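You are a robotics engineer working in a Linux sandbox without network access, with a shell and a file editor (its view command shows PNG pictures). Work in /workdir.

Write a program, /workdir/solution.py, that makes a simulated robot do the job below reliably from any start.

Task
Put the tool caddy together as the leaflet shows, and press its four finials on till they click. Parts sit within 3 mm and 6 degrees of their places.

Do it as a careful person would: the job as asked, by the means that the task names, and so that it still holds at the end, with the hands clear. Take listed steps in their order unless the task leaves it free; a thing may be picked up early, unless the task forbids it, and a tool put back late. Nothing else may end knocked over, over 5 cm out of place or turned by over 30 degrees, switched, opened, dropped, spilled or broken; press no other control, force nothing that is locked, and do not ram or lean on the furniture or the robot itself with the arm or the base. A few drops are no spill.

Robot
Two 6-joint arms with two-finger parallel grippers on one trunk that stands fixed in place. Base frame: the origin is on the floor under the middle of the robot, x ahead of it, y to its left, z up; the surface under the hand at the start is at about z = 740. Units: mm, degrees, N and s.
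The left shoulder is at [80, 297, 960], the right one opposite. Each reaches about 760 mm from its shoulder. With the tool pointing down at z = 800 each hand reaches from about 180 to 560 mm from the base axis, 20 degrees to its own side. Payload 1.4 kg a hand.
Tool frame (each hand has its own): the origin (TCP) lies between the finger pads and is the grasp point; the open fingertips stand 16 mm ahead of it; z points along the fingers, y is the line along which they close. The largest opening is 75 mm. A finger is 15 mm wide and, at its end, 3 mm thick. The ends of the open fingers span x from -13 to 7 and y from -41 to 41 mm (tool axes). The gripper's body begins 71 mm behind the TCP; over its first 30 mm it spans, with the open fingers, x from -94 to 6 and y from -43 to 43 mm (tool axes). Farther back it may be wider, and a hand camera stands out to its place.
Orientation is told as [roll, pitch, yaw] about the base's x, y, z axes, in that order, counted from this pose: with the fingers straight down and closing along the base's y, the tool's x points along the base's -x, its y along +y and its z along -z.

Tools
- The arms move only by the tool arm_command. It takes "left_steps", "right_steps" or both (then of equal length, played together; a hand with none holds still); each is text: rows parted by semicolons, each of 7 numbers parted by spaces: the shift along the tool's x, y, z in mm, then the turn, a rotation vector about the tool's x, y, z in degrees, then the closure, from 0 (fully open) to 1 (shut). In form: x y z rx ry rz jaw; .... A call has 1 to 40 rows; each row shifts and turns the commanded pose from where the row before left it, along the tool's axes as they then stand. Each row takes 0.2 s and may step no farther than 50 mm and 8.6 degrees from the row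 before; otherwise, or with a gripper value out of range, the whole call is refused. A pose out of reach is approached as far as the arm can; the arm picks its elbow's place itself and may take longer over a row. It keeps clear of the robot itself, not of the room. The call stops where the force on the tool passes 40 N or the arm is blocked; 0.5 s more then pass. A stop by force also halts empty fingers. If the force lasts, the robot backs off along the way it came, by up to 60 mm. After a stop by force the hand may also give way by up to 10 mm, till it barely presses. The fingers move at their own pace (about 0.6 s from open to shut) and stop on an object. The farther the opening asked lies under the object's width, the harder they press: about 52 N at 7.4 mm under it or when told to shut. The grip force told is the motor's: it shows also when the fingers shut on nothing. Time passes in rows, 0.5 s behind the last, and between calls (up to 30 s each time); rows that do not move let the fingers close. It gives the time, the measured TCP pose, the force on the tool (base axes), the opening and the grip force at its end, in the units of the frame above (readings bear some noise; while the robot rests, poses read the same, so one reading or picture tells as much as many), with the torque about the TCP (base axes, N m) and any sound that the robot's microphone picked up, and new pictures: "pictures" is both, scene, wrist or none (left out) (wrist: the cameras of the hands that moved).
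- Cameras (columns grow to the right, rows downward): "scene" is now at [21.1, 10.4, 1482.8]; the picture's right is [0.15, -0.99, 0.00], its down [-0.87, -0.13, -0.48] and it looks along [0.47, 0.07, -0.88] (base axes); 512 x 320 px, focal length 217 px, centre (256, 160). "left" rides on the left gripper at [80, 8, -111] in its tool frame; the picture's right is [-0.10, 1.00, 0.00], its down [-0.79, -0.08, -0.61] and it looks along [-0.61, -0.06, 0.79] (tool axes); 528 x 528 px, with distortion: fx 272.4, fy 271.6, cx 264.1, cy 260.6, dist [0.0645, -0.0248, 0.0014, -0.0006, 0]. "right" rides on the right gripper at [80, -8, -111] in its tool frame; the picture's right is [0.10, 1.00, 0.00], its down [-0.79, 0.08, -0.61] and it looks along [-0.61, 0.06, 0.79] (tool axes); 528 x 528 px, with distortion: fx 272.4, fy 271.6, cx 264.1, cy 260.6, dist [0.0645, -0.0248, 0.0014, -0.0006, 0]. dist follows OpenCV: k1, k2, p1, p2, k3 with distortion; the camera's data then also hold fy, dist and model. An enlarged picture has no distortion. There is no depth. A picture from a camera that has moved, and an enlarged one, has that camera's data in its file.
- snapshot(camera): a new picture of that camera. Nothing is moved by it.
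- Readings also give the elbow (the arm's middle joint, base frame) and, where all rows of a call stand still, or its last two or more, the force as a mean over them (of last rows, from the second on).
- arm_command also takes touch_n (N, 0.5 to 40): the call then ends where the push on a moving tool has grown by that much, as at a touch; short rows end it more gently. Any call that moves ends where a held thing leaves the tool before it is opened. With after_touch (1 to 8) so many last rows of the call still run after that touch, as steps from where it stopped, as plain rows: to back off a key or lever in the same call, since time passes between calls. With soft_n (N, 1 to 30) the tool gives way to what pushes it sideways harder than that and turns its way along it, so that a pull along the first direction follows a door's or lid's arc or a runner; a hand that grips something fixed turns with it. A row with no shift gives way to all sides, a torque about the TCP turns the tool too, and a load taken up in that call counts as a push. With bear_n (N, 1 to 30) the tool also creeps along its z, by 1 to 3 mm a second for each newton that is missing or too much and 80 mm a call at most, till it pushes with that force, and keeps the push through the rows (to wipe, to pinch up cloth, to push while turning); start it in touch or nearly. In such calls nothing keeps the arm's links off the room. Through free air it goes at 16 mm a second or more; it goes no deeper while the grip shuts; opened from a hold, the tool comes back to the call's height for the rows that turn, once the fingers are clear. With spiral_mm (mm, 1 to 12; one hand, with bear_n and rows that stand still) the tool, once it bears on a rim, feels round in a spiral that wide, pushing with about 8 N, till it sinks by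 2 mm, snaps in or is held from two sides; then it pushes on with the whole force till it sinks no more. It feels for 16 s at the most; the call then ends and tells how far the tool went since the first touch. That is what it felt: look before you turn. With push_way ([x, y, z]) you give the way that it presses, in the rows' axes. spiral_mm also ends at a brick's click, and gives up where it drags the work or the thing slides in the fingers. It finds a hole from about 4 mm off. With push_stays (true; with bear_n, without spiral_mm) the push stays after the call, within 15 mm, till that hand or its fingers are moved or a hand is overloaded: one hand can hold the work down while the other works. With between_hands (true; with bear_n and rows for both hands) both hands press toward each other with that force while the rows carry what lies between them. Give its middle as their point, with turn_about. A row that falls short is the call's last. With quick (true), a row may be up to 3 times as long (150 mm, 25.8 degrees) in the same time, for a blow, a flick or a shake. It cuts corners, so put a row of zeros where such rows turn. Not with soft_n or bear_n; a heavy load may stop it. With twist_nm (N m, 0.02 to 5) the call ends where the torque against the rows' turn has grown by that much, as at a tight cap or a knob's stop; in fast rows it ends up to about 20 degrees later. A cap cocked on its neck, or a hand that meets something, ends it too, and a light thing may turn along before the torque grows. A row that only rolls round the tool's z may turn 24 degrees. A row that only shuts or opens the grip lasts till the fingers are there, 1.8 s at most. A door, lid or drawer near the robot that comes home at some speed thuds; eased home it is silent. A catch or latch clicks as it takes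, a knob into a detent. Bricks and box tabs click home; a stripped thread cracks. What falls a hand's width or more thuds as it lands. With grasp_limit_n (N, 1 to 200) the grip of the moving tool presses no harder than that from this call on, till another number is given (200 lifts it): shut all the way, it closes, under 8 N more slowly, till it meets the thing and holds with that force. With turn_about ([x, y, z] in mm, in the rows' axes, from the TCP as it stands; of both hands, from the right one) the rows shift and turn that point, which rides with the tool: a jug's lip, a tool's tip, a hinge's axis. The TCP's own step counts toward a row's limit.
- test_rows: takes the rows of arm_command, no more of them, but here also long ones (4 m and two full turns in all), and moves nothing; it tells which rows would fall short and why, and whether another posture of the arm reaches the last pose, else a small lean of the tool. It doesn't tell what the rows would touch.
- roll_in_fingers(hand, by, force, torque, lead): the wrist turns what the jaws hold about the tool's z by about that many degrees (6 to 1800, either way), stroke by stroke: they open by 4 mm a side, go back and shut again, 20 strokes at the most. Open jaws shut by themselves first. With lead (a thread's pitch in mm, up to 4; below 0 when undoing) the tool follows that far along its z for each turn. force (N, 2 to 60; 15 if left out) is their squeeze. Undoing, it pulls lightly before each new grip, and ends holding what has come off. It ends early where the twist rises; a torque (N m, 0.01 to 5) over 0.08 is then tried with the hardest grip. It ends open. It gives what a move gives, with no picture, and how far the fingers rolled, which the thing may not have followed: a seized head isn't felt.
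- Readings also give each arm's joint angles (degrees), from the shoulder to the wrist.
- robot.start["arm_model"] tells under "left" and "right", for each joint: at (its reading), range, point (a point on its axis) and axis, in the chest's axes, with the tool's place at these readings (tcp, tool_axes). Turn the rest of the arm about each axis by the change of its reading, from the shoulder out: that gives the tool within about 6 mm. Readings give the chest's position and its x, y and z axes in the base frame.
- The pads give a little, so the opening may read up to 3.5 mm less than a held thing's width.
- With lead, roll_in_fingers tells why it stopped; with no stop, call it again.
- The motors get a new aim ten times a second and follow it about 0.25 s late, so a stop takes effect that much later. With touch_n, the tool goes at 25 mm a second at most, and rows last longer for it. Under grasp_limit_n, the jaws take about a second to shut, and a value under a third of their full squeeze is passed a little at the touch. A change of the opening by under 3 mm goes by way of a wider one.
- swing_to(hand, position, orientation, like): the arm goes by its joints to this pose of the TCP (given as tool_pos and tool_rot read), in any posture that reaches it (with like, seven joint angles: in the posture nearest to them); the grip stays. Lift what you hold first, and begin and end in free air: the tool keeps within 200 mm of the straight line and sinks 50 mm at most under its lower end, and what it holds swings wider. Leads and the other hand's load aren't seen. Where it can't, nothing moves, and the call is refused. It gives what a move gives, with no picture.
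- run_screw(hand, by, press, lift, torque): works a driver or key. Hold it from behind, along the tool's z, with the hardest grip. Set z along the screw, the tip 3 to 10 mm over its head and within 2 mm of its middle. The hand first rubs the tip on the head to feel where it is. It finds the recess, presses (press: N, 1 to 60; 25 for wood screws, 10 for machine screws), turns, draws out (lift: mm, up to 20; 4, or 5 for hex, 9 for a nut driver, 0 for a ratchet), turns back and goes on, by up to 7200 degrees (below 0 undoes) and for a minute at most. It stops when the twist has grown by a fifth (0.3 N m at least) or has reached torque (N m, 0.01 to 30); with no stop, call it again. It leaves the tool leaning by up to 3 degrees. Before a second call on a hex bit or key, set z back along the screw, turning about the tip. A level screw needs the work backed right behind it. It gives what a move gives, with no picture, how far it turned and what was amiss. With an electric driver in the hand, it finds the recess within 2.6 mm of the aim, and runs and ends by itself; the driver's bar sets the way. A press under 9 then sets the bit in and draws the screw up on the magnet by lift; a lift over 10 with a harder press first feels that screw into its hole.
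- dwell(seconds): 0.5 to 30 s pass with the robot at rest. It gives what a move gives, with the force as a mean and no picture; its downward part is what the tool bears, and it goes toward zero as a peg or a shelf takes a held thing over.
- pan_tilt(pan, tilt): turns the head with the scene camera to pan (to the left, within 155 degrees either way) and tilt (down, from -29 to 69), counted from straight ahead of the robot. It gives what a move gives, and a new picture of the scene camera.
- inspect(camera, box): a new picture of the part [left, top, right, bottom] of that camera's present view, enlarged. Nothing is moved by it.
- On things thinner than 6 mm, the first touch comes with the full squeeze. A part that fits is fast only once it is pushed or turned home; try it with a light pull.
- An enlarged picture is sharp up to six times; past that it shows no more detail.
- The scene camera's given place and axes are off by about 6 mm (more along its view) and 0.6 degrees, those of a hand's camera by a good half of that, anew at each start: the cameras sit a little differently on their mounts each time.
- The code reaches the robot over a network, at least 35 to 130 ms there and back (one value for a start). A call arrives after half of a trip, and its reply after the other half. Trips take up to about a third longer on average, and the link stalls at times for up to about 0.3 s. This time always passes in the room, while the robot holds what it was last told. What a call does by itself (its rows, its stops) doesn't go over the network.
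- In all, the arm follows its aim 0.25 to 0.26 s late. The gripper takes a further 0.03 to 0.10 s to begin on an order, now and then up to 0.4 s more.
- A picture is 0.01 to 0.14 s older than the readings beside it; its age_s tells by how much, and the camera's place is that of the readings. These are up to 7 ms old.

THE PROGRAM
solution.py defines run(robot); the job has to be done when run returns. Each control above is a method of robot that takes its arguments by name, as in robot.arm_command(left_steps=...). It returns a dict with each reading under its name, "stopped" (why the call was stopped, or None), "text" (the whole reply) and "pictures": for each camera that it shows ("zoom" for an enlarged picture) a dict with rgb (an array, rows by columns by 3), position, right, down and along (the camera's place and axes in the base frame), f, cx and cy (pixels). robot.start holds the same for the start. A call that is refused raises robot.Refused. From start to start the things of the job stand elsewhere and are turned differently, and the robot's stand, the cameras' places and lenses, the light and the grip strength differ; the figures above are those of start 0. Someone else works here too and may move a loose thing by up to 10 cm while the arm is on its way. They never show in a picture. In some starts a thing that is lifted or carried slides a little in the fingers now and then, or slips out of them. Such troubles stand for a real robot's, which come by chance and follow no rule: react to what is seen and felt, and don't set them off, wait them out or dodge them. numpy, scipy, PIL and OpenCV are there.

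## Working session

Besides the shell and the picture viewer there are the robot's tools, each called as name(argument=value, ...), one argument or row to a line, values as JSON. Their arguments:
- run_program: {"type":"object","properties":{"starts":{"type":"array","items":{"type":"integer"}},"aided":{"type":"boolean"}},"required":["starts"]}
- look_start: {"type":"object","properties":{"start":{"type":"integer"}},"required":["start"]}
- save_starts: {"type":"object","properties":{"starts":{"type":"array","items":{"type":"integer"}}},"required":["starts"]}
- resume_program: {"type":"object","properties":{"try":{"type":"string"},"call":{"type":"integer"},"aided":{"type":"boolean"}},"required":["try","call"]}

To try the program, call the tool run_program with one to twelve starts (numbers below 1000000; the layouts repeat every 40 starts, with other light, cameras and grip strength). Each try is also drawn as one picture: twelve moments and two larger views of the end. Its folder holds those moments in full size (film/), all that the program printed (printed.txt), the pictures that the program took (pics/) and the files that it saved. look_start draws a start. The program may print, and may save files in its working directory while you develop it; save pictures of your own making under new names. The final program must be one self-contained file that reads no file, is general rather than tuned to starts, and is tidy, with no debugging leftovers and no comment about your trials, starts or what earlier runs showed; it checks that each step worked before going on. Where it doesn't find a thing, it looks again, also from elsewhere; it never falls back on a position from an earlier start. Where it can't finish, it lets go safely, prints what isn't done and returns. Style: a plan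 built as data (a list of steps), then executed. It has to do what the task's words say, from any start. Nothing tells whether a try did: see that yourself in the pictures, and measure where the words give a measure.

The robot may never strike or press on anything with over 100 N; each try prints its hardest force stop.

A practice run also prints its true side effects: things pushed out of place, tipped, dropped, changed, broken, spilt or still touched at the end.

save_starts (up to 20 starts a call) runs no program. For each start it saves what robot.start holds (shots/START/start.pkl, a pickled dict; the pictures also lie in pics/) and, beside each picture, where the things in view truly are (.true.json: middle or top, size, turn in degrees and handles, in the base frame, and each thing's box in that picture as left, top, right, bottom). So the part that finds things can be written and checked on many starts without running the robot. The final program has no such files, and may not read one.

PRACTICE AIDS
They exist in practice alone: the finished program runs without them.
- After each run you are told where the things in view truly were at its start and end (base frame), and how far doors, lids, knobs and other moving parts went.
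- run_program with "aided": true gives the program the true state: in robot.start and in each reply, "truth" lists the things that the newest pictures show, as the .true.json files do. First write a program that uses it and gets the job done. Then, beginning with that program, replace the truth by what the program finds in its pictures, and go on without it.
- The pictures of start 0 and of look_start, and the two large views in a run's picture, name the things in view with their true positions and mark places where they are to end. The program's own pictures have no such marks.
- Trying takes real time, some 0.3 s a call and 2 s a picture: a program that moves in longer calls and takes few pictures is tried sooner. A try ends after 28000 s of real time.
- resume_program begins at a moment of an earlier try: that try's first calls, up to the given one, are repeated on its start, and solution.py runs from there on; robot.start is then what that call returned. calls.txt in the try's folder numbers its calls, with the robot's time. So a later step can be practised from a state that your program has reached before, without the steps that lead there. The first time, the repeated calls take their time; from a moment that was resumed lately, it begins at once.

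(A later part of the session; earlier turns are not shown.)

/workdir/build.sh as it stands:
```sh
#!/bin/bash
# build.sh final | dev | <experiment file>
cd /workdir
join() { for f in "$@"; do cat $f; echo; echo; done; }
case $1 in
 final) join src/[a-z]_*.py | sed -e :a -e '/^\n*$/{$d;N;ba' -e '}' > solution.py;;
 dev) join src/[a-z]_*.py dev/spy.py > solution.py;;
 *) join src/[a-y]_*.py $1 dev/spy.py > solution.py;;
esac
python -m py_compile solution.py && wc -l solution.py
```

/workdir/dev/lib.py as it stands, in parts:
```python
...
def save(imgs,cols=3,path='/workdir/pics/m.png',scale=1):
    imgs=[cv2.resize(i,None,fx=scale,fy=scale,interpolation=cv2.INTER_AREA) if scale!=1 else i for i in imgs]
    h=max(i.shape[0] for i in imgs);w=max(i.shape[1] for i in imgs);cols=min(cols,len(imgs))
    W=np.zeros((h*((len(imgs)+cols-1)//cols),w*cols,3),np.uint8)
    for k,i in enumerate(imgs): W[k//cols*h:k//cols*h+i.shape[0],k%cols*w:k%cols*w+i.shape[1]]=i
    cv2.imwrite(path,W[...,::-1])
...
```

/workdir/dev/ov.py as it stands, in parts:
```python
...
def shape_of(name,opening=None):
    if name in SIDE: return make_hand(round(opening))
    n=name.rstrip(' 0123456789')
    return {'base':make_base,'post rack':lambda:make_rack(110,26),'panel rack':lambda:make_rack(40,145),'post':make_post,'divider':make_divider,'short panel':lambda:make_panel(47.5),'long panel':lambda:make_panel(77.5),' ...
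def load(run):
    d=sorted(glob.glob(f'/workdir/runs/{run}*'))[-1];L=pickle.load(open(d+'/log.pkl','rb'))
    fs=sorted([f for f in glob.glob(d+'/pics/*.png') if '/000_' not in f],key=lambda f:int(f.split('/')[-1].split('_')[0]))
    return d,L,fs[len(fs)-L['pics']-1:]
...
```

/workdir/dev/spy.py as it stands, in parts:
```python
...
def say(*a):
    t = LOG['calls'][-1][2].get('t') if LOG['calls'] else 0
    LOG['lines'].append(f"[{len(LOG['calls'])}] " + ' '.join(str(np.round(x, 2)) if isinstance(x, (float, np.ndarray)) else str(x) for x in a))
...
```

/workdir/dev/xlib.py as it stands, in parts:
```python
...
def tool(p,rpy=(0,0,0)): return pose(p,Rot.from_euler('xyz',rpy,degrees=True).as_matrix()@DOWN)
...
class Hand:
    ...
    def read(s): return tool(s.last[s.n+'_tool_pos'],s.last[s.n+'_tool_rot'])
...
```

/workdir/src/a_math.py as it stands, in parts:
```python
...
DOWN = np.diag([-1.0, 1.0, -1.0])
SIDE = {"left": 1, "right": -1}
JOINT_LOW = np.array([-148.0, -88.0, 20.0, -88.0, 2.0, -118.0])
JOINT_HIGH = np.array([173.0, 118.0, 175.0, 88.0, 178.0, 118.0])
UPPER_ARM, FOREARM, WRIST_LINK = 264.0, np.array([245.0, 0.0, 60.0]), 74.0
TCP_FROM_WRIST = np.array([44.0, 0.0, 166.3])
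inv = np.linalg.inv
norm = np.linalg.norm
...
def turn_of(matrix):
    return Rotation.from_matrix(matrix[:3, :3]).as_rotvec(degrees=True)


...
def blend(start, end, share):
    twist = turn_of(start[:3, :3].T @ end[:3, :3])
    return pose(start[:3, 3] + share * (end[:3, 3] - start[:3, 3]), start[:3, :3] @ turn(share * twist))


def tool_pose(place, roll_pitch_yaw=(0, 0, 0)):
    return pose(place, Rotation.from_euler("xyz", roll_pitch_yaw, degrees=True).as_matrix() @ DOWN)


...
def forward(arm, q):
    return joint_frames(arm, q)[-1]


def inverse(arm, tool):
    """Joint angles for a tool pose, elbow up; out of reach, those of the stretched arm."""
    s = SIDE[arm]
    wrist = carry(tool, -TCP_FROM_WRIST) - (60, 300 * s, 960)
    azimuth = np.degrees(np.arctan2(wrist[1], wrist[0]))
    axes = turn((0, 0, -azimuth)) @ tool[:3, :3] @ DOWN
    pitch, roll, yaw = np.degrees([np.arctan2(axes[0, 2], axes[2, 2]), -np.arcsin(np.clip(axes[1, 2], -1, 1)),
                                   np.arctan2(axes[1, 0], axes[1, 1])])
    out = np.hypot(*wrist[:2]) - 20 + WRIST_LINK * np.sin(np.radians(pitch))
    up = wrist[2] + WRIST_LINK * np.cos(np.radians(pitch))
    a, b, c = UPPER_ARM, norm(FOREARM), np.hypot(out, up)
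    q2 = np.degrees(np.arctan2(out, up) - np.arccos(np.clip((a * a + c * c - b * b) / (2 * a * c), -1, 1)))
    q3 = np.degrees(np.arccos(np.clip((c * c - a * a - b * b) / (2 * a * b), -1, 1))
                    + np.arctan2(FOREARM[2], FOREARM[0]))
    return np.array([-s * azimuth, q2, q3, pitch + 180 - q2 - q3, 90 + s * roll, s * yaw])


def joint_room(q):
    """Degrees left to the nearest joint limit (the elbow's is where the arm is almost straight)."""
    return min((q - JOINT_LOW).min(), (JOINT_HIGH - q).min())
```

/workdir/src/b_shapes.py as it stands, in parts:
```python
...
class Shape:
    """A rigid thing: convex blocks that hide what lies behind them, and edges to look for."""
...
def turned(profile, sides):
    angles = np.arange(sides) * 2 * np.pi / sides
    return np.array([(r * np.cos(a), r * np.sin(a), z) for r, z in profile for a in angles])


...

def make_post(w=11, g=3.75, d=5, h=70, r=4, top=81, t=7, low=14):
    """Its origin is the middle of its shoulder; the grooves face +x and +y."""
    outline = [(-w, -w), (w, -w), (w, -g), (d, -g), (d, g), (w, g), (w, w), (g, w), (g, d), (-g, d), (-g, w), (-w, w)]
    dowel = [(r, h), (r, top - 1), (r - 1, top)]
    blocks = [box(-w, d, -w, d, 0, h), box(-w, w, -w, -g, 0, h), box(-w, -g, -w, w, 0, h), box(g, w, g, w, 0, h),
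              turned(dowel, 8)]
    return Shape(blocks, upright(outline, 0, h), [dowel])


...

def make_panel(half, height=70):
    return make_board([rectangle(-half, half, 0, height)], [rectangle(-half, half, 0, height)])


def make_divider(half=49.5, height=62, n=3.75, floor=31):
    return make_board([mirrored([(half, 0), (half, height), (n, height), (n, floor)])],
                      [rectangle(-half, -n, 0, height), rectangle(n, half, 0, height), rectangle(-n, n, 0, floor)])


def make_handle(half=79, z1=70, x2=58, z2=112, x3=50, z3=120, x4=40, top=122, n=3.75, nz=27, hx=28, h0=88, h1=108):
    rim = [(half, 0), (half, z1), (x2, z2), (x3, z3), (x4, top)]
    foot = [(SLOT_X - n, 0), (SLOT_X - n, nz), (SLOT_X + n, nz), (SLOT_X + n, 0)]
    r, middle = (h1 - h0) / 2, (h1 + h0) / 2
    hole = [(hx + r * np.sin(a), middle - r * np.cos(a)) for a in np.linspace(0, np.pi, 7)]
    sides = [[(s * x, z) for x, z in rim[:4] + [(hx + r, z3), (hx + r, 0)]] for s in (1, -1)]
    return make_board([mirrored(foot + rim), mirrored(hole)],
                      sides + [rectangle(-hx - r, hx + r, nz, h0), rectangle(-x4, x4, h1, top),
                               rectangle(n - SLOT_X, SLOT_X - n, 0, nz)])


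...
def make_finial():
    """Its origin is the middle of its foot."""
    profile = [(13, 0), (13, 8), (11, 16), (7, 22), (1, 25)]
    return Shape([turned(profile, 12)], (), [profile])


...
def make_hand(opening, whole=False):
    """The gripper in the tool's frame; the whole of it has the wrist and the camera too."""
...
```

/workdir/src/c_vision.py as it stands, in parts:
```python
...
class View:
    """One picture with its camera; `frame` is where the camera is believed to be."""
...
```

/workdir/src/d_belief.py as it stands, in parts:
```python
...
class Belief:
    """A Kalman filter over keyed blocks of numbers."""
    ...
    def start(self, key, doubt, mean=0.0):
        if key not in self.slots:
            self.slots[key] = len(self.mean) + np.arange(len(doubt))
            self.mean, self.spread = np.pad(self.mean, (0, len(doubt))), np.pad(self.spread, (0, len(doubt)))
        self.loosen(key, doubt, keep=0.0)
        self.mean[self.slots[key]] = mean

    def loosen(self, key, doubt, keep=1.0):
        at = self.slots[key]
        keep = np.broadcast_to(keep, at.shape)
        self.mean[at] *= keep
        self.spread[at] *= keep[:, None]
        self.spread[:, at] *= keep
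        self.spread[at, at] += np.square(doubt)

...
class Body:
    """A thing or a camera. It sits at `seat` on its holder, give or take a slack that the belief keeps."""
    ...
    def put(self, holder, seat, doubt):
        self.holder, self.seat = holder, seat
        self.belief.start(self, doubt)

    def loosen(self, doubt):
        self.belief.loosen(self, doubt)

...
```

```bash
cd /workdir && python - <<'E'
import re
s=open('src/a_math.py').read()
i=s.index('def inverse(arm, tool):')
s=s[:i]+'''def inverse(arm, tool):
    """Joint angles for one tool pose or many, elbow up; out of reach, those of the stretched arm."""
    s = SIDE[arm]
    x, y, z = np.moveaxis(tool[..., :3, 3] - tool[..., :3, :3] @ TCP_FROM_WRIST - (60, 300 * s, 960), -1, 0)
    azimuth = np.arctan2(y, x)
    cos, sin = np.cos(azimuth), np.sin(azimuth)
    across = [cos * tool[..., 1, k] - sin * tool[..., 0, k] for k in range(3)]
    pitch = np.arctan2(-cos * tool[..., 0, 2] - sin * tool[..., 1, 2], -tool[..., 2, 2])
    roll, yaw = np.arcsin(np.clip(across[2], -1, 1)), np.arctan2(-across[0], across[1])
    out, up = np.hypot(x, y) - 20 + WRIST_LINK * np.sin(pitch), z + WRIST_LINK * np.cos(pitch)
    a, b, c = UPPER_ARM, norm(FOREARM), np.hypot(out, up)
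    q2 = np.arctan2(out, up) - np.arccos(np.clip((a * a + c * c - b * b) / (2 * a * c), -1, 1))
    q3 = np.arccos(np.clip((c * c - a * a - b * b) / (2 * a * b), -1, 1)) + np.arctan2(FOREARM[2], FOREARM[0])
    return np.degrees(np.stack([-s * azimuth, q2, q3, pitch + np.pi - q2 - q3, np.pi / 2 + s * roll, s * yaw], -1))


def joint_room(q):
    """Degrees left to the nearest joint limit (the elbow's is where the arm is almost straight)."""
    return np.minimum(q - JOINT_LOW, JOINT_HIGH - q).min(-1)
'''
open('src/a_math.py','w').write(s)
s=open('src/b_shapes.py').read()
s=s.replace("def make_post(w=11, g=3.75, d=5,","def make_post(w=10.95, g=3.65, d=5,").replace(", r=4, top=81, t=7, low=14):",", r=4, top=81):")
s=s.replace("def make_panel(half, height=70):","def make_panel(half, height=69.9):")
s=s.replace("half=49.5, height=62, n=3.75, floor=31","half=49.4, height=61.8, n=3.65, floor=33")
s=s.replace("half=79, z1=70, x2=58, z2=112, x3=50, z3=120, x4=40, top=122, n=3.75, nz=27, hx=28, h0=88, h1=108","half=79, z1=70.3, x2=56.8, z2=110.9, x3=50.2, z3=118.3, x4=38.2, top=122, n=3.75, nz=27, hx=30.5, h0=84.7, h1=105")
s=s.replace('''    profile = [(13, 0), (13, 8), (11, 16), (7, 22), (1, 25)]
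    return Shape([turned(profile, 12)], (), [profile])
''','''    bead = [(12.5, 0), (13, 1.5), (13, 7.8), (11, 8.5)]
    dome = [(11 * np.cos(a), 14 + 11 * np.sin(a)) for a in np.radians(np.arange(-30, 90, 12))]
    return Shape([turned(bead, 12) * (0.98, 0.98, 1), turned(dome[::2], 8) * (0.96, 0.96, 1)], (), [bead, dome])
''')
open('src/b_shapes.py','w').write(s)
E
cat > dev/t.py <<'E'
from lib import *
r=np.random.default_rng(0)
for arm in SIDE:
    q=r.uniform(JOINT_LOW*.5+20,JOINT_HIGH*.7,(50,6));T=np.array([forward(arm,x) for x in q]);e=np.abs(inverse(arm,T)-q).max(1);print(np.median(e),(e>1e-6).sum(),inverse(arm,T[0]).shape)
E
cd dev && python t.py; sed -i 's/make_panel(47.5)/make_panel(47.4)/;s/make_panel(77.5)/make_panel(77.4)/' ov.py
cat > ../src/e_arm.py <<'E'
# ----------------------------------------------------------------------------
# One arm: soft joints with friction, and readings that are somewhat off
# ----------------------------------------------------------------------------

FRICTION = np.array([0.45, 1.5, 1.0, 0.75, 0.8, 0.8])
SHIVER = FRICTION * (1, 1, -1, 1, 1, 1)
JOINT_DOUBT = np.array([1.3, 1.8, 1.8, 2.6, 2.6, 2.8])
PLAY = np.array([0.15, 0.12, 0.12, 0.13, 0.14, 0.14])
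ROW_MM, ROW_DEG, MOST_ROWS = 48.0, 8.3, 40
WIDEST = 75.0


class Trouble(Exception):
    """A step did not go as meant."""


class Arm:
    """Joint angles here are the motors' (`q` as read, `aim` as commanded); tool poses are true ones."""

    def __init__(self, robot, belief, name):
        self.robot, self.belief, self.name = robot, belief, name
        self.q = self.aim = inverse(name, self.read_pose(robot.start))
        self.droop, self.settled, self.adrift = np.zeros(6), 0, False
        self.gap, self.reply = WIDEST, robot.start
        belief.start((name, "offset"), JOINT_DOUBT)
        belief.start((name, "play"), PLAY)
        belief.start((name, "flex"), (0.6, 0.6, 0.5, 0.4), (0.0, 0.0, 0.7, 0.7))
        self.camera = Body(belief, name)
        mount = inv(self.read_pose(robot.start)) @ View(robot.start["pictures"][name]).frame
        self.camera.put(self, mount, (3, 3, 3.5, 0.35, 0.35, 0.35))
        self.take(robot.start)

    def read_pose(self, reply):
        return tool_pose(reply[self.name + "_tool_pos"], reply[self.name + "_tool_rot"])

    def keys(self):
        return [(self.name, key) for key in ("offset", "play", "flex")]

    def error(self, q):
        """How far the joints truly stand from their readings: fixed offsets, play, and bending under weight."""
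        offset, play, flex = (self.belief[key] for key in self.keys())
        weight = np.sin(np.radians([q[1] - 30, q[1] + q[2] - 14, q[1] + q[2] + q[3] - 180, q[4] - 90])) * (1, 1, -1, -1)
        return offset + play + np.r_[0, flex * weight, 0]

    def frame(self):
        return forward(self.name, self.q + self.error(self.q))

    def solid(self):
        return make_hand(round(self.opening)), self.frame()

    def joints(self, tool):
        true = inverse(self.name, tool)
        return true - self.error(true - self.error(true))

    def moved_to(self, q, stirred=0.0):
        keep = np.exp(-np.abs(q - self.q) / 4.0)
        self.belief.loosen((self.name, "play"), np.hypot(PLAY * np.sqrt(1 - keep ** 2), stirred), keep)
        self.q = q

    def take(self, reply, stirred=0.0):
        self.reply, self.opening = reply, reply[self.name + "_opening"]
        self.moved_to(inverse(self.name, self.read_pose(reply)), stirred)

    def picture(self, box=None):
        """A new picture of the hand's camera, or of a part of its view."""
        if box is None:
            view = View(self.robot.snapshot(camera=self.name)["pictures"][self.name])
        else:
            view = View(self.robot.inspect(camera=self.name, box=[int(v) for v in box])["pictures"]["zoom"])
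        self.moved_to(inverse(self.name, view.frame @ inv(self.camera.seat)))
        return view

    def send(self, aims, gap=None, stirred=0.0, **options):
        """Commands one row for each set of joint angles (more where a step is too long)."""
        self.gap = self.gap if gap is None else gap
        jaw, rows = np.clip(1 - self.gap / WIDEST, 0, 1), []
        for aim in np.clip(aims, JOINT_LOW - (1, 1, 4, 1, 1, 1), JOINT_HIGH + 1):
            step = inv(forward(self.name, self.aim)) @ forward(self.name, aim)
            pieces = int(1.1 * max(norm(step[:3, 3]) / ROW_MM, norm(turn_of(step)) / ROW_DEG)) + 1
            path = [forward(self.name, q) for q in np.linspace(self.aim, aim, pieces + 1)]
            rows += [[*step[:3, 3], *turn_of(step), jaw] for step in map(np.matmul, map(inv, path), path[1:])]
            self.aim = aim
        for k in range(0, len(rows), MOST_ROWS):
            text = ";".join(" ".join(f"{value:.4f}" for value in row) for row in rows[k:k + MOST_ROWS])
            self.take(self.robot.arm_command(**{self.name + "_steps": text}, **options), stirred)
            short = [f"{key}: {value}" for key, value in self.reply.items() if "out of reach" in key]
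            if self.reply["stopped"] or short:
                self.aim, self.adrift = self.q, True
                raise Trouble(f"the {self.name} arm was stopped ({self.reply['stopped'] or short[0]})")

    def take_aim(self):
        """After a call that moved the command by itself: sets the command to where the hand stands, in free air."""
        place = np.round(forward(self.name, self.q)[:3, 3], 1)
        angles = np.round(Rotation.from_matrix(forward(self.name, self.q)[:3, :3] @ DOWN).as_euler("xyz", degrees=True), 2)
        self.take(self.robot.swing_to(hand=self.name, position=place.tolist(), orientation=angles.tolist()))
        self.aim, self.adrift = inverse(self.name, tool_pose(place, angles)), False

    def follow(self, path, gap=None, rest=1):
        """Goes through joint angles, each aim leading by as much as the joint's friction holds it back."""
        path = np.array(path)
        lead = np.tanh(np.gradient(path, axis=0) * len(path) / 0.35)
        aims = path + self.droop + FRICTION * lead
        if np.abs(path[-1] - path[0]).max() > 25:
            self.settled = 0
        self.send(list(aims) + [aims[-1]] * rest, gap)

    def swing(self, *tools, gap=None, rest=1):
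        """Moves by the joints through these poses, easing in and out."""
        stops = [self.q] + [self.joints(tool) for tool in tools]
        sizes = [0.0]
        for a, b in zip(stops, stops[1:]):
            step = inv(forward(self.name, a)) @ forward(self.name, b)
            sizes.append(sizes[-1] + max(norm(step[:3, 3]) / 28, norm(turn_of(step)) / 5.2, np.abs(b - a).max() / 5, 1))
        marks = sizes[-1] * (1 - np.cos(np.linspace(0, np.pi, int(sizes[-1]) + 4))) / 2
        self.follow(np.array([np.interp(marks, sizes, joint) for joint in np.transpose(stops)]).T, gap, rest)

    def glide(self, tool, step=10.0, gap=None, rest=1):
        """Moves the tool along a straight line."""
        now = self.frame()
        count = int(max(norm(tool[:3, 3] - now[:3, 3]) / step, norm(turn_of(inv(now) @ tool)) / 3)) + 2
        self.follow([self.joints(blend(now, tool, k / count)) for k in range(count + 1)], gap, rest)

    def settle(self, tool, gap=None):
        """Comes to rest at a nearby pose by a fading shiver, which leaves each joint in the middle of its friction."""
        goal = self.joints(tool)
        aim = goal + self.droop
        aims = [aim + SHIVER * size * (-1) ** k for k, size in enumerate(np.linspace(3.2, 1.0, 20))]
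        self.send(aims + [aim] * 2, gap, stirred=0.07)
        self.settled += 1
        self.droop += max(1 / self.settled, 0.4) * np.clip(goal - self.q, -0.8, 0.8)

    def grip(self, gap):
        """Opens or shuts the fingers with the arm at ease."""
        self.send([self.q + self.droop] * 2)
        self.send([self.aim], gap)
E
cat > e9.py <<'E'
def run(robot):
    B=Belief();L,R=Arm(robot,B,'left'),Arm(robot,B,'right')
    for a in (L,R): a.swing(tool_pose((230,390*SIDE[a.name],1000),(0,0,35*SIDE[a.name])))
    r=robot.pan_tilt(pan=0,tilt=62);ps=[r['pictures']['scene']]
    for y in (60,160):
        for x in (96,256): ps.append(robot.inspect(camera='scene',box=[x,y,x+160,y+100])['pictures']['zoom'])
    r=robot.snapshot(camera='scene')
    pickle.dump((ps,r['truth']),open('scene.pkl','wb'))
    R.take_aim();say(R.aim-R.q,R.reply['text'][:80])
E
cd .. && ./build.sh dev/e9.py
```

```text
2.842170943040401e-14 0 (6,)
3.552713678800501e-14 0 (6,)
796 solution.py
```

run_program(
  starts=[0,1,2,3,4,5,6,7,8,9],
  aided=true,
)

```text
start 0: the program ran to its end; ended at 10 s after 9 calls; force stops 0; side effects: none; picture: runs/015_start0/film.png
truly, at the start (base frame, mm): caddy base middle [406.0, 79.0, 748.0], turned -66.0 degrees; grooved post middle [449.0, -109.0, 793.0], turned -102.0 degrees; grooved post middle [437.0, -165.0, 793.0], turned 168.0 degrees; grooved post middle [424.0, -222.0, 793.0], turned -12.0 degrees; grooved post middle [412.0, -279.0, 793.0], turned -102.0 degrees; cross divider middle [285.0, 377.0, 777.0], turned -101.0 degrees; short panel middle [367.0, 361.0, 781.0], turned -101.0 degrees; long panel middle [450.0, 346.0, 781.0], turned -101.0 degrees; cross divider middle [326.0, 369.0, 777.0], turned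 -101.0 degrees; short panel middle [409.0, 354.0, 781.0], turned -101.0 degrees; long panel middle [491.0, 338.0, 781.0], turned -101.0 degrees; handle board middle [533.0, 331.0, 807.0], turned -101.0 degrees; turned finial middle [561.0, 34.0, 753.0], turned -20.0 degrees; turned finial middle [245.0, 214.0, 753.0], turned -156.0 degrees; turned finial middle [251.0, -160.0, 753.0], turned 30.0 degrees; turned finial middle [249.0, -79.0, 753.0], turned -6.0 degrees
truly, at the end (base frame, mm): caddy base middle [406.0, 79.0, 748.0], turned -66.0 degrees; grooved post middle [449.0, -109.0, 793.0], turned -102.0 degrees; grooved post middle [437.0, -165.0, 793.0], turned 168.0 degrees; grooved post middle [424.0, -222.0, 793.0], turned -12.0 degrees; grooved post middle [412.0, -279.0, 793.0], turned -102.0 degrees; cross divider middle [285.0, 377.0, 777.0], turned -101.0 degrees; short panel middle [367.0, 361.0, 781.0], turned -101.0 degrees; long panel middle [450.0, 346.0, 781.0], turned -101.0 degrees; cross divider middle [326.0, 369.0, 777.0], turned -101.0 degrees; short panel middle [409.0, 354.0, 781.0], turned -101.0 degrees; long panel middle [491.0, 338.0, 781.0], turned -101.0 degrees; handle board middle [533.0, 331.0, 807.0], turned -101.0 degrees; turned finial middle [561.0, 34.0, 753.0], turned -20.0 degrees; turned finial middle [245.0, 214.0, 753.0], turned -156.0 degrees; turned finial middle [251.0, -160.0, 753.0], turned 30.0 degrees; turned finial middle [249.0, -79.0, 753.0], turned -6.0 degrees
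real 11 s, calls 9

start 1: the program ran to its end; ended at 9 s after 9 calls; force stops 0; side effects: none; picture: runs/015_start1/film.png
truly, at the start (base frame, mm): caddy base middle [424.0, 135.0, 748.0], turned 151.0 degrees; grooved post middle [487.0, -73.0, 793.0], turned -84.0 degrees; grooved post middle [493.0, -131.0, 793.0], turned -174.0 degrees; grooved post middle [500.0, -188.0, 793.0], turned 6.0 degrees; grooved post middle [506.0, -246.0, 793.0], turned -84.0 degrees; cross divider middle [361.0, 388.0, 777.0], turned -95.0 degrees; short panel middle [445.0, 380.0, 781.0], turned -95.0 degrees; long panel middle [528.0, 372.0, 781.0], turned -95.0 degrees; cross divider middle [403.0, 384.0, 777.0], turned -95.0 degrees; short panel middle [486.0, 376.0, 781.0], turned -95.0 degrees; long panel middle [570.0, 368.0, 781.0], turned -95.0 degrees; handle board middle [612.0, 364.0, 807.0], turned -95.0 degrees; turned finial middle [422.0, -11.0, 753.0], turned -106.0 degrees; turned finial middle [576.0, -121.0, 753.0], turned 26.0 degrees; turned finial middle [357.0, -78.0, 753.0], turned -110.0 degrees; turned finial middle [622.0, -287.0, 753.0], turned -58.0 degrees
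truly, at the end (base frame, mm): caddy base middle [424.0, 135.0, 748.0], turned 151.0 degrees; grooved post middle [487.0, -73.0, 793.0], turned -84.0 degrees; grooved post middle [493.0, -131.0, 793.0], turned -174.0 degrees; grooved post middle [500.0, -188.0, 793.0], turned 6.0 degrees; grooved post middle [506.0, -246.0, 793.0], turned -84.0 degrees; cross divider middle [361.0, 388.0, 777.0], turned -95.0 degrees; short panel middle [445.0, 380.0, 781.0], turned -95.0 degrees; long panel middle [528.0, 372.0, 781.0], turned -95.0 degrees; cross divider middle [403.0, 384.0, 777.0], turned -95.0 degrees; short panel middle [486.0, 376.0, 781.0], turned -95.0 degrees; long panel middle [570.0, 368.0, 781.0], turned -95.0 degrees; handle board middle [612.0, 364.0, 807.0], turned -95.0 degrees; turned finial middle [422.0, -11.0, 753.0], turned -106.0 degrees; turned finial middle [576.0, -121.0, 753.0], turned 26.0 degrees; turned finial middle [357.0, -78.0, 753.0], turned -110.0 degrees; turned finial middle [622.0, -287.0, 753.0], turned -58.0 degrees
real 10 s, calls 9

start 2: the program ran to its end; ended at 10 s after 9 calls; force stops 0; side effects: none; picture: runs/015_start2/film.png
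truly, at the start (base frame, mm): caddy base middle [432.0, 107.0, 748.0], turned 14.0 degrees; grooved post middle [580.0, -40.0, 793.0], turned -107.0 degrees; grooved post middle [563.0, -96.0, 793.0], turned 163.0 degrees; grooved post middle [547.0, -151.0, 793.0], turned -17.0 degrees; cross divider middle [343.0, 411.0, 777.0], turned -104.0 degrees; short panel middle [425.0, 391.0, 781.0], turned -104.0 degrees; long panel middle [506.0, 371.0, 781.0], turned -104.0 degrees; cross divider middle [384.0, 401.0, 777.0], turned -104.0 degrees; short panel middle [465.0, 381.0, 781.0], turned -104.0 degrees; long panel middle [547.0, 361.0, 781.0], turned -104.0 degrees; handle board middle [588.0, 351.0, 807.0], turned -104.0 degrees; turned finial middle [403.0, -122.0, 753.0], turned -119.0 degrees; turned finial middle [663.0, -145.0, 753.0], turned -147.0 degrees; turned finial middle [537.0, -322.0, 753.0], turned -159.0 degrees; panel rack middle [465.0, 381.0, 750.0], turned -104.0 degrees; post rack middle [555.0, -124.0, 750.0], turned -107.0 degrees
truly, at the end (base frame, mm): caddy base middle [432.0, 107.0, 748.0], turned 14.0 degrees; grooved post middle [580.0, -40.0, 793.0], turned -107.0 degrees; grooved post middle [563.0, -96.0, 793.0], turned 163.0 degrees; grooved post middle [547.0, -151.0, 793.0], turned -17.0 degrees; grooved post middle [530.0, -207.0, 793.0], turned -107.0 degrees; cross divider middle [343.0, 411.0, 777.0], turned -104.0 degrees; short panel middle [425.0, 391.0, 781.0], turned -104.0 degrees; long panel middle [506.0, 371.0, 781.0], turned -104.0 degrees; cross divider middle [384.0, 401.0, 777.0], turned -104.0 degrees; short panel middle [465.0, 381.0, 781.0], turned -104.0 degrees; long panel middle [547.0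, 361.0, 781.0], turned -104.0 degrees; handle board middle [588.0, 351.0, 807.0], turned -104.0 degrees; turned finial middle [403.0, -122.0, 753.0], turned -119.0 degrees; turned finial middle [663.0, -145.0, 753.0], turned -147.0 degrees; turned finial middle [537.0, -322.0, 753.0], turned -159.0 degrees; turned finial middle [687.0, -234.0, 753.0], turned -156.0 degrees
real 10 s, calls 9

start 3: the program ran to its end; ended at 8 s after 9 calls; force stops 0; side effects: none; picture: runs/015_start3/film.png
truly, at the start (base frame, mm): caddy base middle [520.0, 26.0, 748.0], turned 34.0 degrees; grooved post middle [595.0, -219.0, 793.0], turned -108.0 degrees; grooved post middle [576.0, -274.0, 793.0], turned 162.0 degrees; grooved post middle [540.0, -384.0, 793.0], turned -108.0 degrees; cross divider middle [489.0, 234.0, 777.0], turned -84.0 degrees; short panel middle [572.0, 243.0, 781.0], turned -84.0 degrees; long panel middle [656.0, 252.0, 781.0], turned -84.0 degrees; cross divider middle [531.0, 238.0, 777.0], turned -84.0 degrees; short panel middle [614.0, 248.0, 781.0], turned -84.0 degrees; long panel middle [698.0, 257.0, 781.0], turned -84.0 degrees; handle board middle [739.0, 262.0, 807.0], turned -84.0 degrees; turned finial middle [456.0, -185.0, 753.0], turned 145.0 degrees; turned finial middle [518.0, -460.0, 753.0], turned 86.0 degrees; turned finial middle [389.0, -134.0, 753.0], turned 75.0 degrees; turned finial middle [459.0, -454.0, 753.0], turned -146.0 degrees; post rack middle [567.0, -302.0, 750.0], turned -108.0 degrees
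truly, at the end (base frame, mm): caddy base middle [520.0, 26.0, 748.0], turned 34.0 degrees; grooved post middle [595.0, -219.0, 793.0], turned -108.0 degrees; grooved post middle [576.0, -274.0, 793.0], turned 162.0 degrees; grooved post middle [558.0, -329.0, 793.0], turned -18.0 degrees; grooved post middle [540.0, -384.0, 793.0], turned -108.0 degrees; cross divider middle [489.0, 234.0, 777.0], turned -84.0 degrees; short panel middle [572.0, 243.0, 781.0], turned -84.0 degrees; long panel middle [656.0, 252.0, 781.0], turned -84.0 degrees; cross divider middle [531.0, 238.0, 777.0], turned -84.0 degrees; short panel middle [614.0, 248.0, 781.0], turned -84.0 degrees; long panel middle [698.0, 257.0, 781.0], turned -84.0 degrees; handle board middle [739.0, 262.0, 807.0], turned -84.0 degrees; turned finial middle [456.0, -185.0, 753.0], turned 145.0 degrees; turned finial middle [518.0, -460.0, 753.0], turned 86.0 degrees; turned finial middle [389.0, -134.0, 753.0], turned 75.0 degrees; turned finial middle [459.0, -454.0, 753.0], turned -146.0 degrees
real 9 s, calls 9

start 4: the program ran to its end; ended at 11 s after 9 calls; force stops 0; side effects: none; picture: runs/015_start4/film.png
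truly, at the start (base frame, mm): caddy base middle [517.0, 2.0, 748.0], turned 16.0 degrees; grooved post middle [412.0, -161.0, 793.0], turned -73.0 degrees; grooved post middle [429.0, -216.0, 793.0], turned -163.0 degrees; grooved post middle [445.0, -272.0, 793.0], turned 17.0 degrees; grooved post middle [462.0, -327.0, 793.0], turned -73.0 degrees; cross divider middle [352.0, 294.0, 777.0], turned -84.0 degrees; short panel middle [436.0, 302.0, 781.0], turned -84.0 degrees; long panel middle [519.0, 311.0, 781.0], turned -84.0 degrees; cross divider middle [394.0, 298.0, 777.0], turned -84.0 degrees; short panel middle [477.0, 307.0, 781.0], turned -84.0 degrees; long panel middle [561.0, 315.0, 781.0], turned -84.0 degrees; handle board middle [603.0, 320.0, 807.0], turned -84.0 degrees; turned finial middle [548.0, -312.0, 753.0], turned -59.0 degrees; turned finial middle [274.0, -453.0, 753.0], turned 126.0 degrees; turned finial middle [324.0, -334.0, 753.0], turned -68.0 degrees; turned finial middle [298.0, -63.0, 753.0], turned -46.0 degrees
truly, at the end (base frame, mm): caddy base middle [517.0, 2.0, 748.0], turned 16.0 degrees; grooved post middle [412.0, -161.0, 793.0], turned -73.0 degrees; grooved post middle [429.0, -216.0, 793.0], turned -163.0 degrees; grooved post middle [445.0, -272.0, 793.0], turned 17.0 degrees; grooved post middle [462.0, -327.0, 793.0], turned -73.0 degrees; cross divider middle [352.0, 294.0, 777.0], turned -84.0 degrees; short panel middle [436.0, 302.0, 781.0], turned -84.0 degrees; long panel middle [519.0, 311.0, 781.0], turned -84.0 degrees; cross divider middle [394.0, 298.0, 777.0], turned -84.0 degrees; short panel middle [477.0, 307.0, 781.0], turned -84.0 degrees; long panel middle [561.0, 315.0, 781.0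], turned -84.0 degrees; handle board middle [603.0, 320.0, 807.0], turned -84.0 degrees; turned finial middle [548.0, -312.0, 753.0], turned -59.0 degrees; turned finial middle [274.0, -453.0, 753.0], turned 126.0 degrees; turned finial middle [324.0, -334.0, 753.0], turned -68.0 degrees; turned finial middle [298.0, -63.0, 753.0], turned -46.0 degrees
real 11 s, calls 9

start 5: the program ran to its end; ended at 8 s after 9 calls; force stops 0; side effects: none; picture: runs/015_start5/film.png
truly, at the start (base frame, mm): caddy base middle [331.0, 149.0, 748.0], turned -173.0 degrees; grooved post middle [378.0, -87.0, 793.0], turned -77.0 degrees; grooved post middle [391.0, -143.0, 793.0], turned -167.0 degrees; grooved post middle [404.0, -200.0, 793.0], turned 13.0 degrees; grooved post middle [417.0, -256.0, 793.0], turned -77.0 degrees; cross divider middle [274.0, 423.0, 777.0], turned -96.0 degrees; short panel middle [357.0, 414.0, 781.0], turned -96.0 degrees; long panel middle [440.0, 405.0, 781.0], turned -96.0 degrees; cross divider middle [315.0, 418.0, 777.0], turned -96.0 degrees; short panel middle [399.0, 409.0, 781.0], turned -96.0 degrees; long panel middle [482.0, 400.0, 781.0], turned -96.0 degrees; handle board middle [524.0, 395.0, 807.0], turned -96.0 degrees; turned finial middle [384.0, 23.0, 753.0], turned 40.0 degrees; turned finial middle [481.0, 27.0, 753.0], turned -132.0 degrees; turned finial middle [456.0, -319.0, 753.0], turned 180.0 degrees; turned finial middle [311.0, -7.0, 753.0], turned -134.0 degrees
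truly, at the end (base frame, mm): caddy base middle [331.0, 149.0, 748.0], turned -173.0 degrees; grooved post middle [378.0, -87.0, 793.0], turned -77.0 degrees; grooved post middle [391.0, -143.0, 793.0], turned -167.0 degrees; grooved post middle [404.0, -200.0, 793.0], turned 13.0 degrees; grooved post middle [417.0, -256.0, 793.0], turned -77.0 degrees; cross divider middle [274.0, 423.0, 777.0], turned -96.0 degrees; short panel middle [357.0, 414.0, 781.0], turned -96.0 degrees; long panel middle [440.0, 405.0, 781.0], turned -96.0 degrees; cross divider middle [315.0, 418.0, 777.0], turned -96.0 degrees; short panel middle [399.0, 409.0, 781.0], turned -96.0 degrees; long panel middle [482.0, 400.0, 781.0], turned -96.0 degrees; handle board middle [524.0, 395.0, 807.0], turned -96.0 degrees; turned finial middle [384.0, 23.0, 753.0], turned 40.0 degrees; turned finial middle [481.0, 27.0, 753.0], turned -132.0 degrees; turned finial middle [456.0, -319.0, 753.0], turned 180.0 degrees; turned finial middle [311.0, -7.0, 753.0], turned -134.0 degrees
real 11 s, calls 9

start 6: the program ran to its end; ended at 10 s after 9 calls; force stops 0; side effects: none; picture: runs/015_start6/film.png
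truly, at the start (base frame, mm): caddy base middle [459.0, 191.0, 748.0], turned -172.0 degrees; grooved post middle [536.0, -88.0, 793.0], turned -115.0 degrees; grooved post middle [511.0, -140.0, 793.0], turned 155.0 degrees; grooved post middle [487.0, -193.0, 793.0], turned -25.0 degrees; grooved post middle [462.0, -246.0, 793.0], turned -115.0 degrees; cross divider middle [252.0, 369.0, 777.0], turned -81.0 degrees; short panel middle [335.0, 383.0, 781.0], turned -81.0 degrees; long panel middle [418.0, 396.0, 781.0], turned -81.0 degrees; cross divider middle [293.0, 376.0, 777.0], turned -81.0 degrees; short panel middle [376.0, 390.0, 781.0], turned -81.0 degrees; long panel middle [459.0, 403.0, 781.0], turned -81.0 degrees; handle board middle [500.0, 410.0, 807.0], turned -81.0 degrees; turned finial middle [333.0, -171.0, 753.0], turned -38.0 degrees; turned finial middle [509.0, -9.0, 753.0], turned 58.0 degrees; turned finial middle [230.0, 200.0, 753.0], turned 169.0 degrees; turned finial middle [376.0, -250.0, 753.0], turned -97.0 degrees
truly, at the end (base frame, mm): caddy base middle [459.0, 191.0, 748.0], turned -172.0 degrees; grooved post middle [536.0, -88.0, 793.0], turned -115.0 degrees; grooved post middle [511.0, -140.0, 793.0], turned 155.0 degrees; grooved post middle [487.0, -193.0, 793.0], turned -25.0 degrees; grooved post middle [462.0, -246.0, 793.0], turned -115.0 degrees; cross divider middle [252.0, 369.0, 777.0], turned -81.0 degrees; short panel middle [335.0, 383.0, 781.0], turned -81.0 degrees; long panel middle [418.0, 396.0, 781.0], turned -81.0 degrees; cross divider middle [293.0, 376.0, 777.0], turned -81.0 degrees; short panel middle [376.0, 390.0, 781.0], turned -81.0 degrees; long panel middle [459.0, 403.0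, 781.0], turned -81.0 degrees; handle board middle [500.0, 410.0, 807.0], turned -81.0 degrees; turned finial middle [333.0, -171.0, 753.0], turned -38.0 degrees; turned finial middle [509.0, -9.0, 753.0], turned 58.0 degrees; turned finial middle [230.0, 200.0, 753.0], turned 169.0 degrees; turned finial middle [376.0, -250.0, 753.0], turned -97.0 degrees
real 10 s, calls 9

start 7: the program ran to its end; ended at 10 s after 9 calls; force stops 0; side effects: none; picture: runs/015_start7/film.png
truly, at the start (base frame, mm): caddy base middle [358.0, 35.0, 748.0], turned -18.0 degrees; grooved post middle [438.0, -243.0, 793.0], turned -111.0 degrees; grooved post middle [417.0, -297.0, 793.0], turned 159.0 degrees; grooved post middle [396.0, -351.0, 793.0], turned -21.0 degrees; grooved post middle [375.0, -405.0, 793.0], turned -111.0 degrees; cross divider middle [362.0, 305.0, 777.0], turned -99.0 degrees; short panel middle [445.0, 292.0, 781.0], turned -99.0 degrees; long panel middle [528.0, 280.0, 781.0], turned -99.0 degrees; cross divider middle [404.0, 299.0, 777.0], turned -99.0 degrees; short panel middle [487.0, 286.0, 781.0], turned -99.0 degrees; long panel middle [570.0, 274.0, 781.0], turned -99.0 degrees; handle board middle [611.0, 267.0, 807.0], turned -99.0 degrees; turned finial middle [447.0, -165.0, 753.0], turned -78.0 degrees; turned finial middle [348.0, -101.0, 753.0], turned -20.0 degrees; turned finial middle [299.0, -203.0, 753.0], turned -70.0 degrees; turned finial middle [301.0, -359.0, 753.0], turned 36.0 degrees
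truly, at the end (base frame, mm): caddy base middle [358.0, 35.0, 748.0], turned -18.0 degrees; grooved post middle [438.0, -243.0, 793.0], turned -111.0 degrees; grooved post middle [417.0, -297.0, 793.0], turned 159.0 degrees; grooved post middle [396.0, -351.0, 793.0], turned -21.0 degrees; grooved post middle [375.0, -405.0, 793.0], turned -111.0 degrees; cross divider middle [362.0, 305.0, 777.0], turned -99.0 degrees; short panel middle [445.0, 292.0, 781.0], turned -99.0 degrees; long panel middle [528.0, 280.0, 781.0], turned -99.0 degrees; cross divider middle [404.0, 299.0, 777.0], turned -99.0 degrees; short panel middle [487.0, 286.0, 781.0], turned -99.0 degrees; long panel middle [570.0, 274.0, 781.0], turned -99.0 degrees; handle board middle [611.0, 267.0, 807.0], turned -99.0 degrees; turned finial middle [447.0, -165.0, 753.0], turned -78.0 degrees; turned finial middle [348.0, -101.0, 753.0], turned -20.0 degrees; turned finial middle [299.0, -203.0, 753.0], turned -70.0 degrees; turned finial middle [301.0, -359.0, 753.0], turned 36.0 degrees
real 10 s, calls 9

start 8: the program ran to its end; ended at 10 s after 9 calls; force stops 0; side effects: none; picture: runs/015_start8/film.png
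truly, at the start (base frame, mm): caddy base middle [539.0, 99.0, 748.0], turned 84.0 degrees; grooved post middle [556.0, -126.0, 793.0], turned -89.0 degrees; grooved post middle [558.0, -184.0, 793.0], turned -179.0 degrees; grooved post middle [559.0, -242.0, 793.0], turned 1.0 degrees; grooved post middle [561.0, -300.0, 793.0], turned -89.0 degrees; cross divider middle [361.0, 382.0, 777.0], turned -101.0 degrees; short panel middle [443.0, 366.0, 781.0], turned -101.0 degrees; long panel middle [526.0, 351.0, 781.0], turned -101.0 degrees; cross divider middle [402.0, 374.0, 777.0], turned -101.0 degrees; short panel middle [484.0, 359.0, 781.0], turned -101.0 degrees; long panel middle [567.0, 343.0, 781.0], turned -101.0 degrees; handle board middle [608.0, 335.0, 807.0], turned -101.0 degrees; turned finial middle [323.0, -155.0, 753.0], turned 94.0 degrees; turned finial middle [377.0, -52.0, 753.0], turned 101.0 degrees; turned finial middle [645.0, -59.0, 753.0], turned -173.0 degrees; turned finial middle [417.0, -122.0, 753.0], turned 157.0 degrees
truly, at the end (base frame, mm): caddy base middle [539.0, 99.0, 748.0], turned 84.0 degrees; grooved post middle [556.0, -126.0, 793.0], turned -89.0 degrees; grooved post middle [558.0, -184.0, 793.0], turned -179.0 degrees; grooved post middle [559.0, -242.0, 793.0], turned 1.0 degrees; grooved post middle [561.0, -300.0, 793.0], turned -89.0 degrees; cross divider middle [361.0, 382.0, 777.0], turned -101.0 degrees; short panel middle [443.0, 366.0, 781.0], turned -101.0 degrees; long panel middle [526.0, 351.0, 781.0], turned -101.0 degrees; cross divider middle [402.0, 374.0, 777.0], turned -101.0 degrees; short panel middle [484.0, 359.0, 781.0], turned -101.0 degrees; long panel middle [567.0, 343.0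, 781.0], turned -101.0 degrees; handle board middle [608.0, 335.0, 807.0], turned -101.0 degrees; turned finial middle [323.0, -155.0, 753.0], turned 94.0 degrees; turned finial middle [377.0, -52.0, 753.0], turned 101.0 degrees; turned finial middle [645.0, -59.0, 753.0], turned -173.0 degrees; turned finial middle [417.0, -122.0, 753.0], turned 157.0 degrees
real 11 s, calls 9

start 9: the program ran to its end; ended at 10 s after 9 calls; force stops 0; side effects: none; picture: runs/015_start9/film.png
truly, at the start (base frame, mm): caddy base middle [390.0, 60.0, 748.0], turned 17.0 degrees; grooved post middle [421.0, -133.0, 793.0], turned -101.0 degrees; grooved post middle [410.0, -190.0, 793.0], turned 169.0 degrees; grooved post middle [399.0, -247.0, 793.0], turned -11.0 degrees; grooved post middle [389.0, -304.0, 793.0], turned -101.0 degrees; cross divider middle [339.0, 307.0, 777.0], turned -89.0 degrees; short panel middle [423.0, 308.0, 781.0], turned -89.0 degrees; long panel middle [507.0, 309.0, 781.0], turned -89.0 degrees; cross divider middle [381.0, 308.0, 777.0], turned -89.0 degrees; short panel middle [465.0, 309.0, 781.0], turned -89.0 degrees; long panel middle [549.0, 310.0, 781.0], turned -89.0 degrees; handle board middle [591.0, 310.0, 807.0], turned -89.0 degrees; turned finial middle [444.0, 197.0, 753.0], turned 114.0 degrees; turned finial middle [231.0, 177.0, 753.0], turned -155.0 degrees; turned finial middle [542.0, 9.0, 753.0], turned -94.0 degrees; turned finial middle [285.0, -211.0, 753.0], turned -135.0 degrees
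truly, at the end (base frame, mm): caddy base middle [390.0, 60.0, 748.0], turned 17.0 degrees; grooved post middle [421.0, -133.0, 793.0], turned -101.0 degrees; grooved post middle [410.0, -190.0, 793.0], turned 169.0 degrees; grooved post middle [399.0, -247.0, 793.0], turned -11.0 degrees; grooved post middle [389.0, -304.0, 793.0], turned -101.0 degrees; cross divider middle [339.0, 307.0, 777.0], turned -89.0 degrees; short panel middle [423.0, 308.0, 781.0], turned -89.0 degrees; long panel middle [507.0, 309.0, 781.0], turned -89.0 degrees; cross divider middle [381.0, 308.0, 777.0], turned -89.0 degrees; short panel middle [465.0, 309.0, 781.0], turned -89.0 degrees; long panel middle [549.0, 310.0, 781.0], turned -89.0 degrees; handle board middle [591.0, 310.0, 807.0], turned -89.0 degrees; turned finial middle [444.0, 197.0, 753.0], turned 114.0 degrees; turned finial middle [231.0, 177.0, 753.0], turned -155.0 degrees; turned finial middle [542.0, 9.0, 753.0], turned -94.0 degrees; turned finial middle [285.0, -211.0, 753.0], turned -135.0 degrees
real 12 s, calls 9
```

```bash
cd /workdir/dev && cat ../runs/015_start0/log.txt; cat > t.py <<'E'
from lib import *
ims=[]
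for s in range(10):
    ps,tr=pickle.load(open(f'../runs/015_start{s}/scene.pkl','rb'))
    if s==0: print([(p['rgb'].shape,p['f'],p['cx'],p['cy']) for p in ps])
    ims.append(np.vstack([np.hstack([ps[1]['rgb'],ps[2]['rgb']]),np.hstack([ps[3]['rgb'],ps[4]['rgb']])]))
save(ims[:9],3,scale=.55)
E
python t.py
```

```text
[9] [-0.09 -0.01 -0.06 -0.05 -0.09 -0.09] t: 10.2
left_tool_pos: [227.3, 388.8, 1000.4]
left_tool_rot: [0.0, -0.3, 34.8]
l
[((320, 512, 3), 216.8, 256.0, 160.0), ((320, 512, 3), 693.7, 512.0, 320.0), ((320, 512, 3), 693.7, 0.0, 320.0), ((320, 512, 3), 693.7, 512.0, 0.0), ((320, 512, 3), 693.7, 0.0, 0.0)]
```

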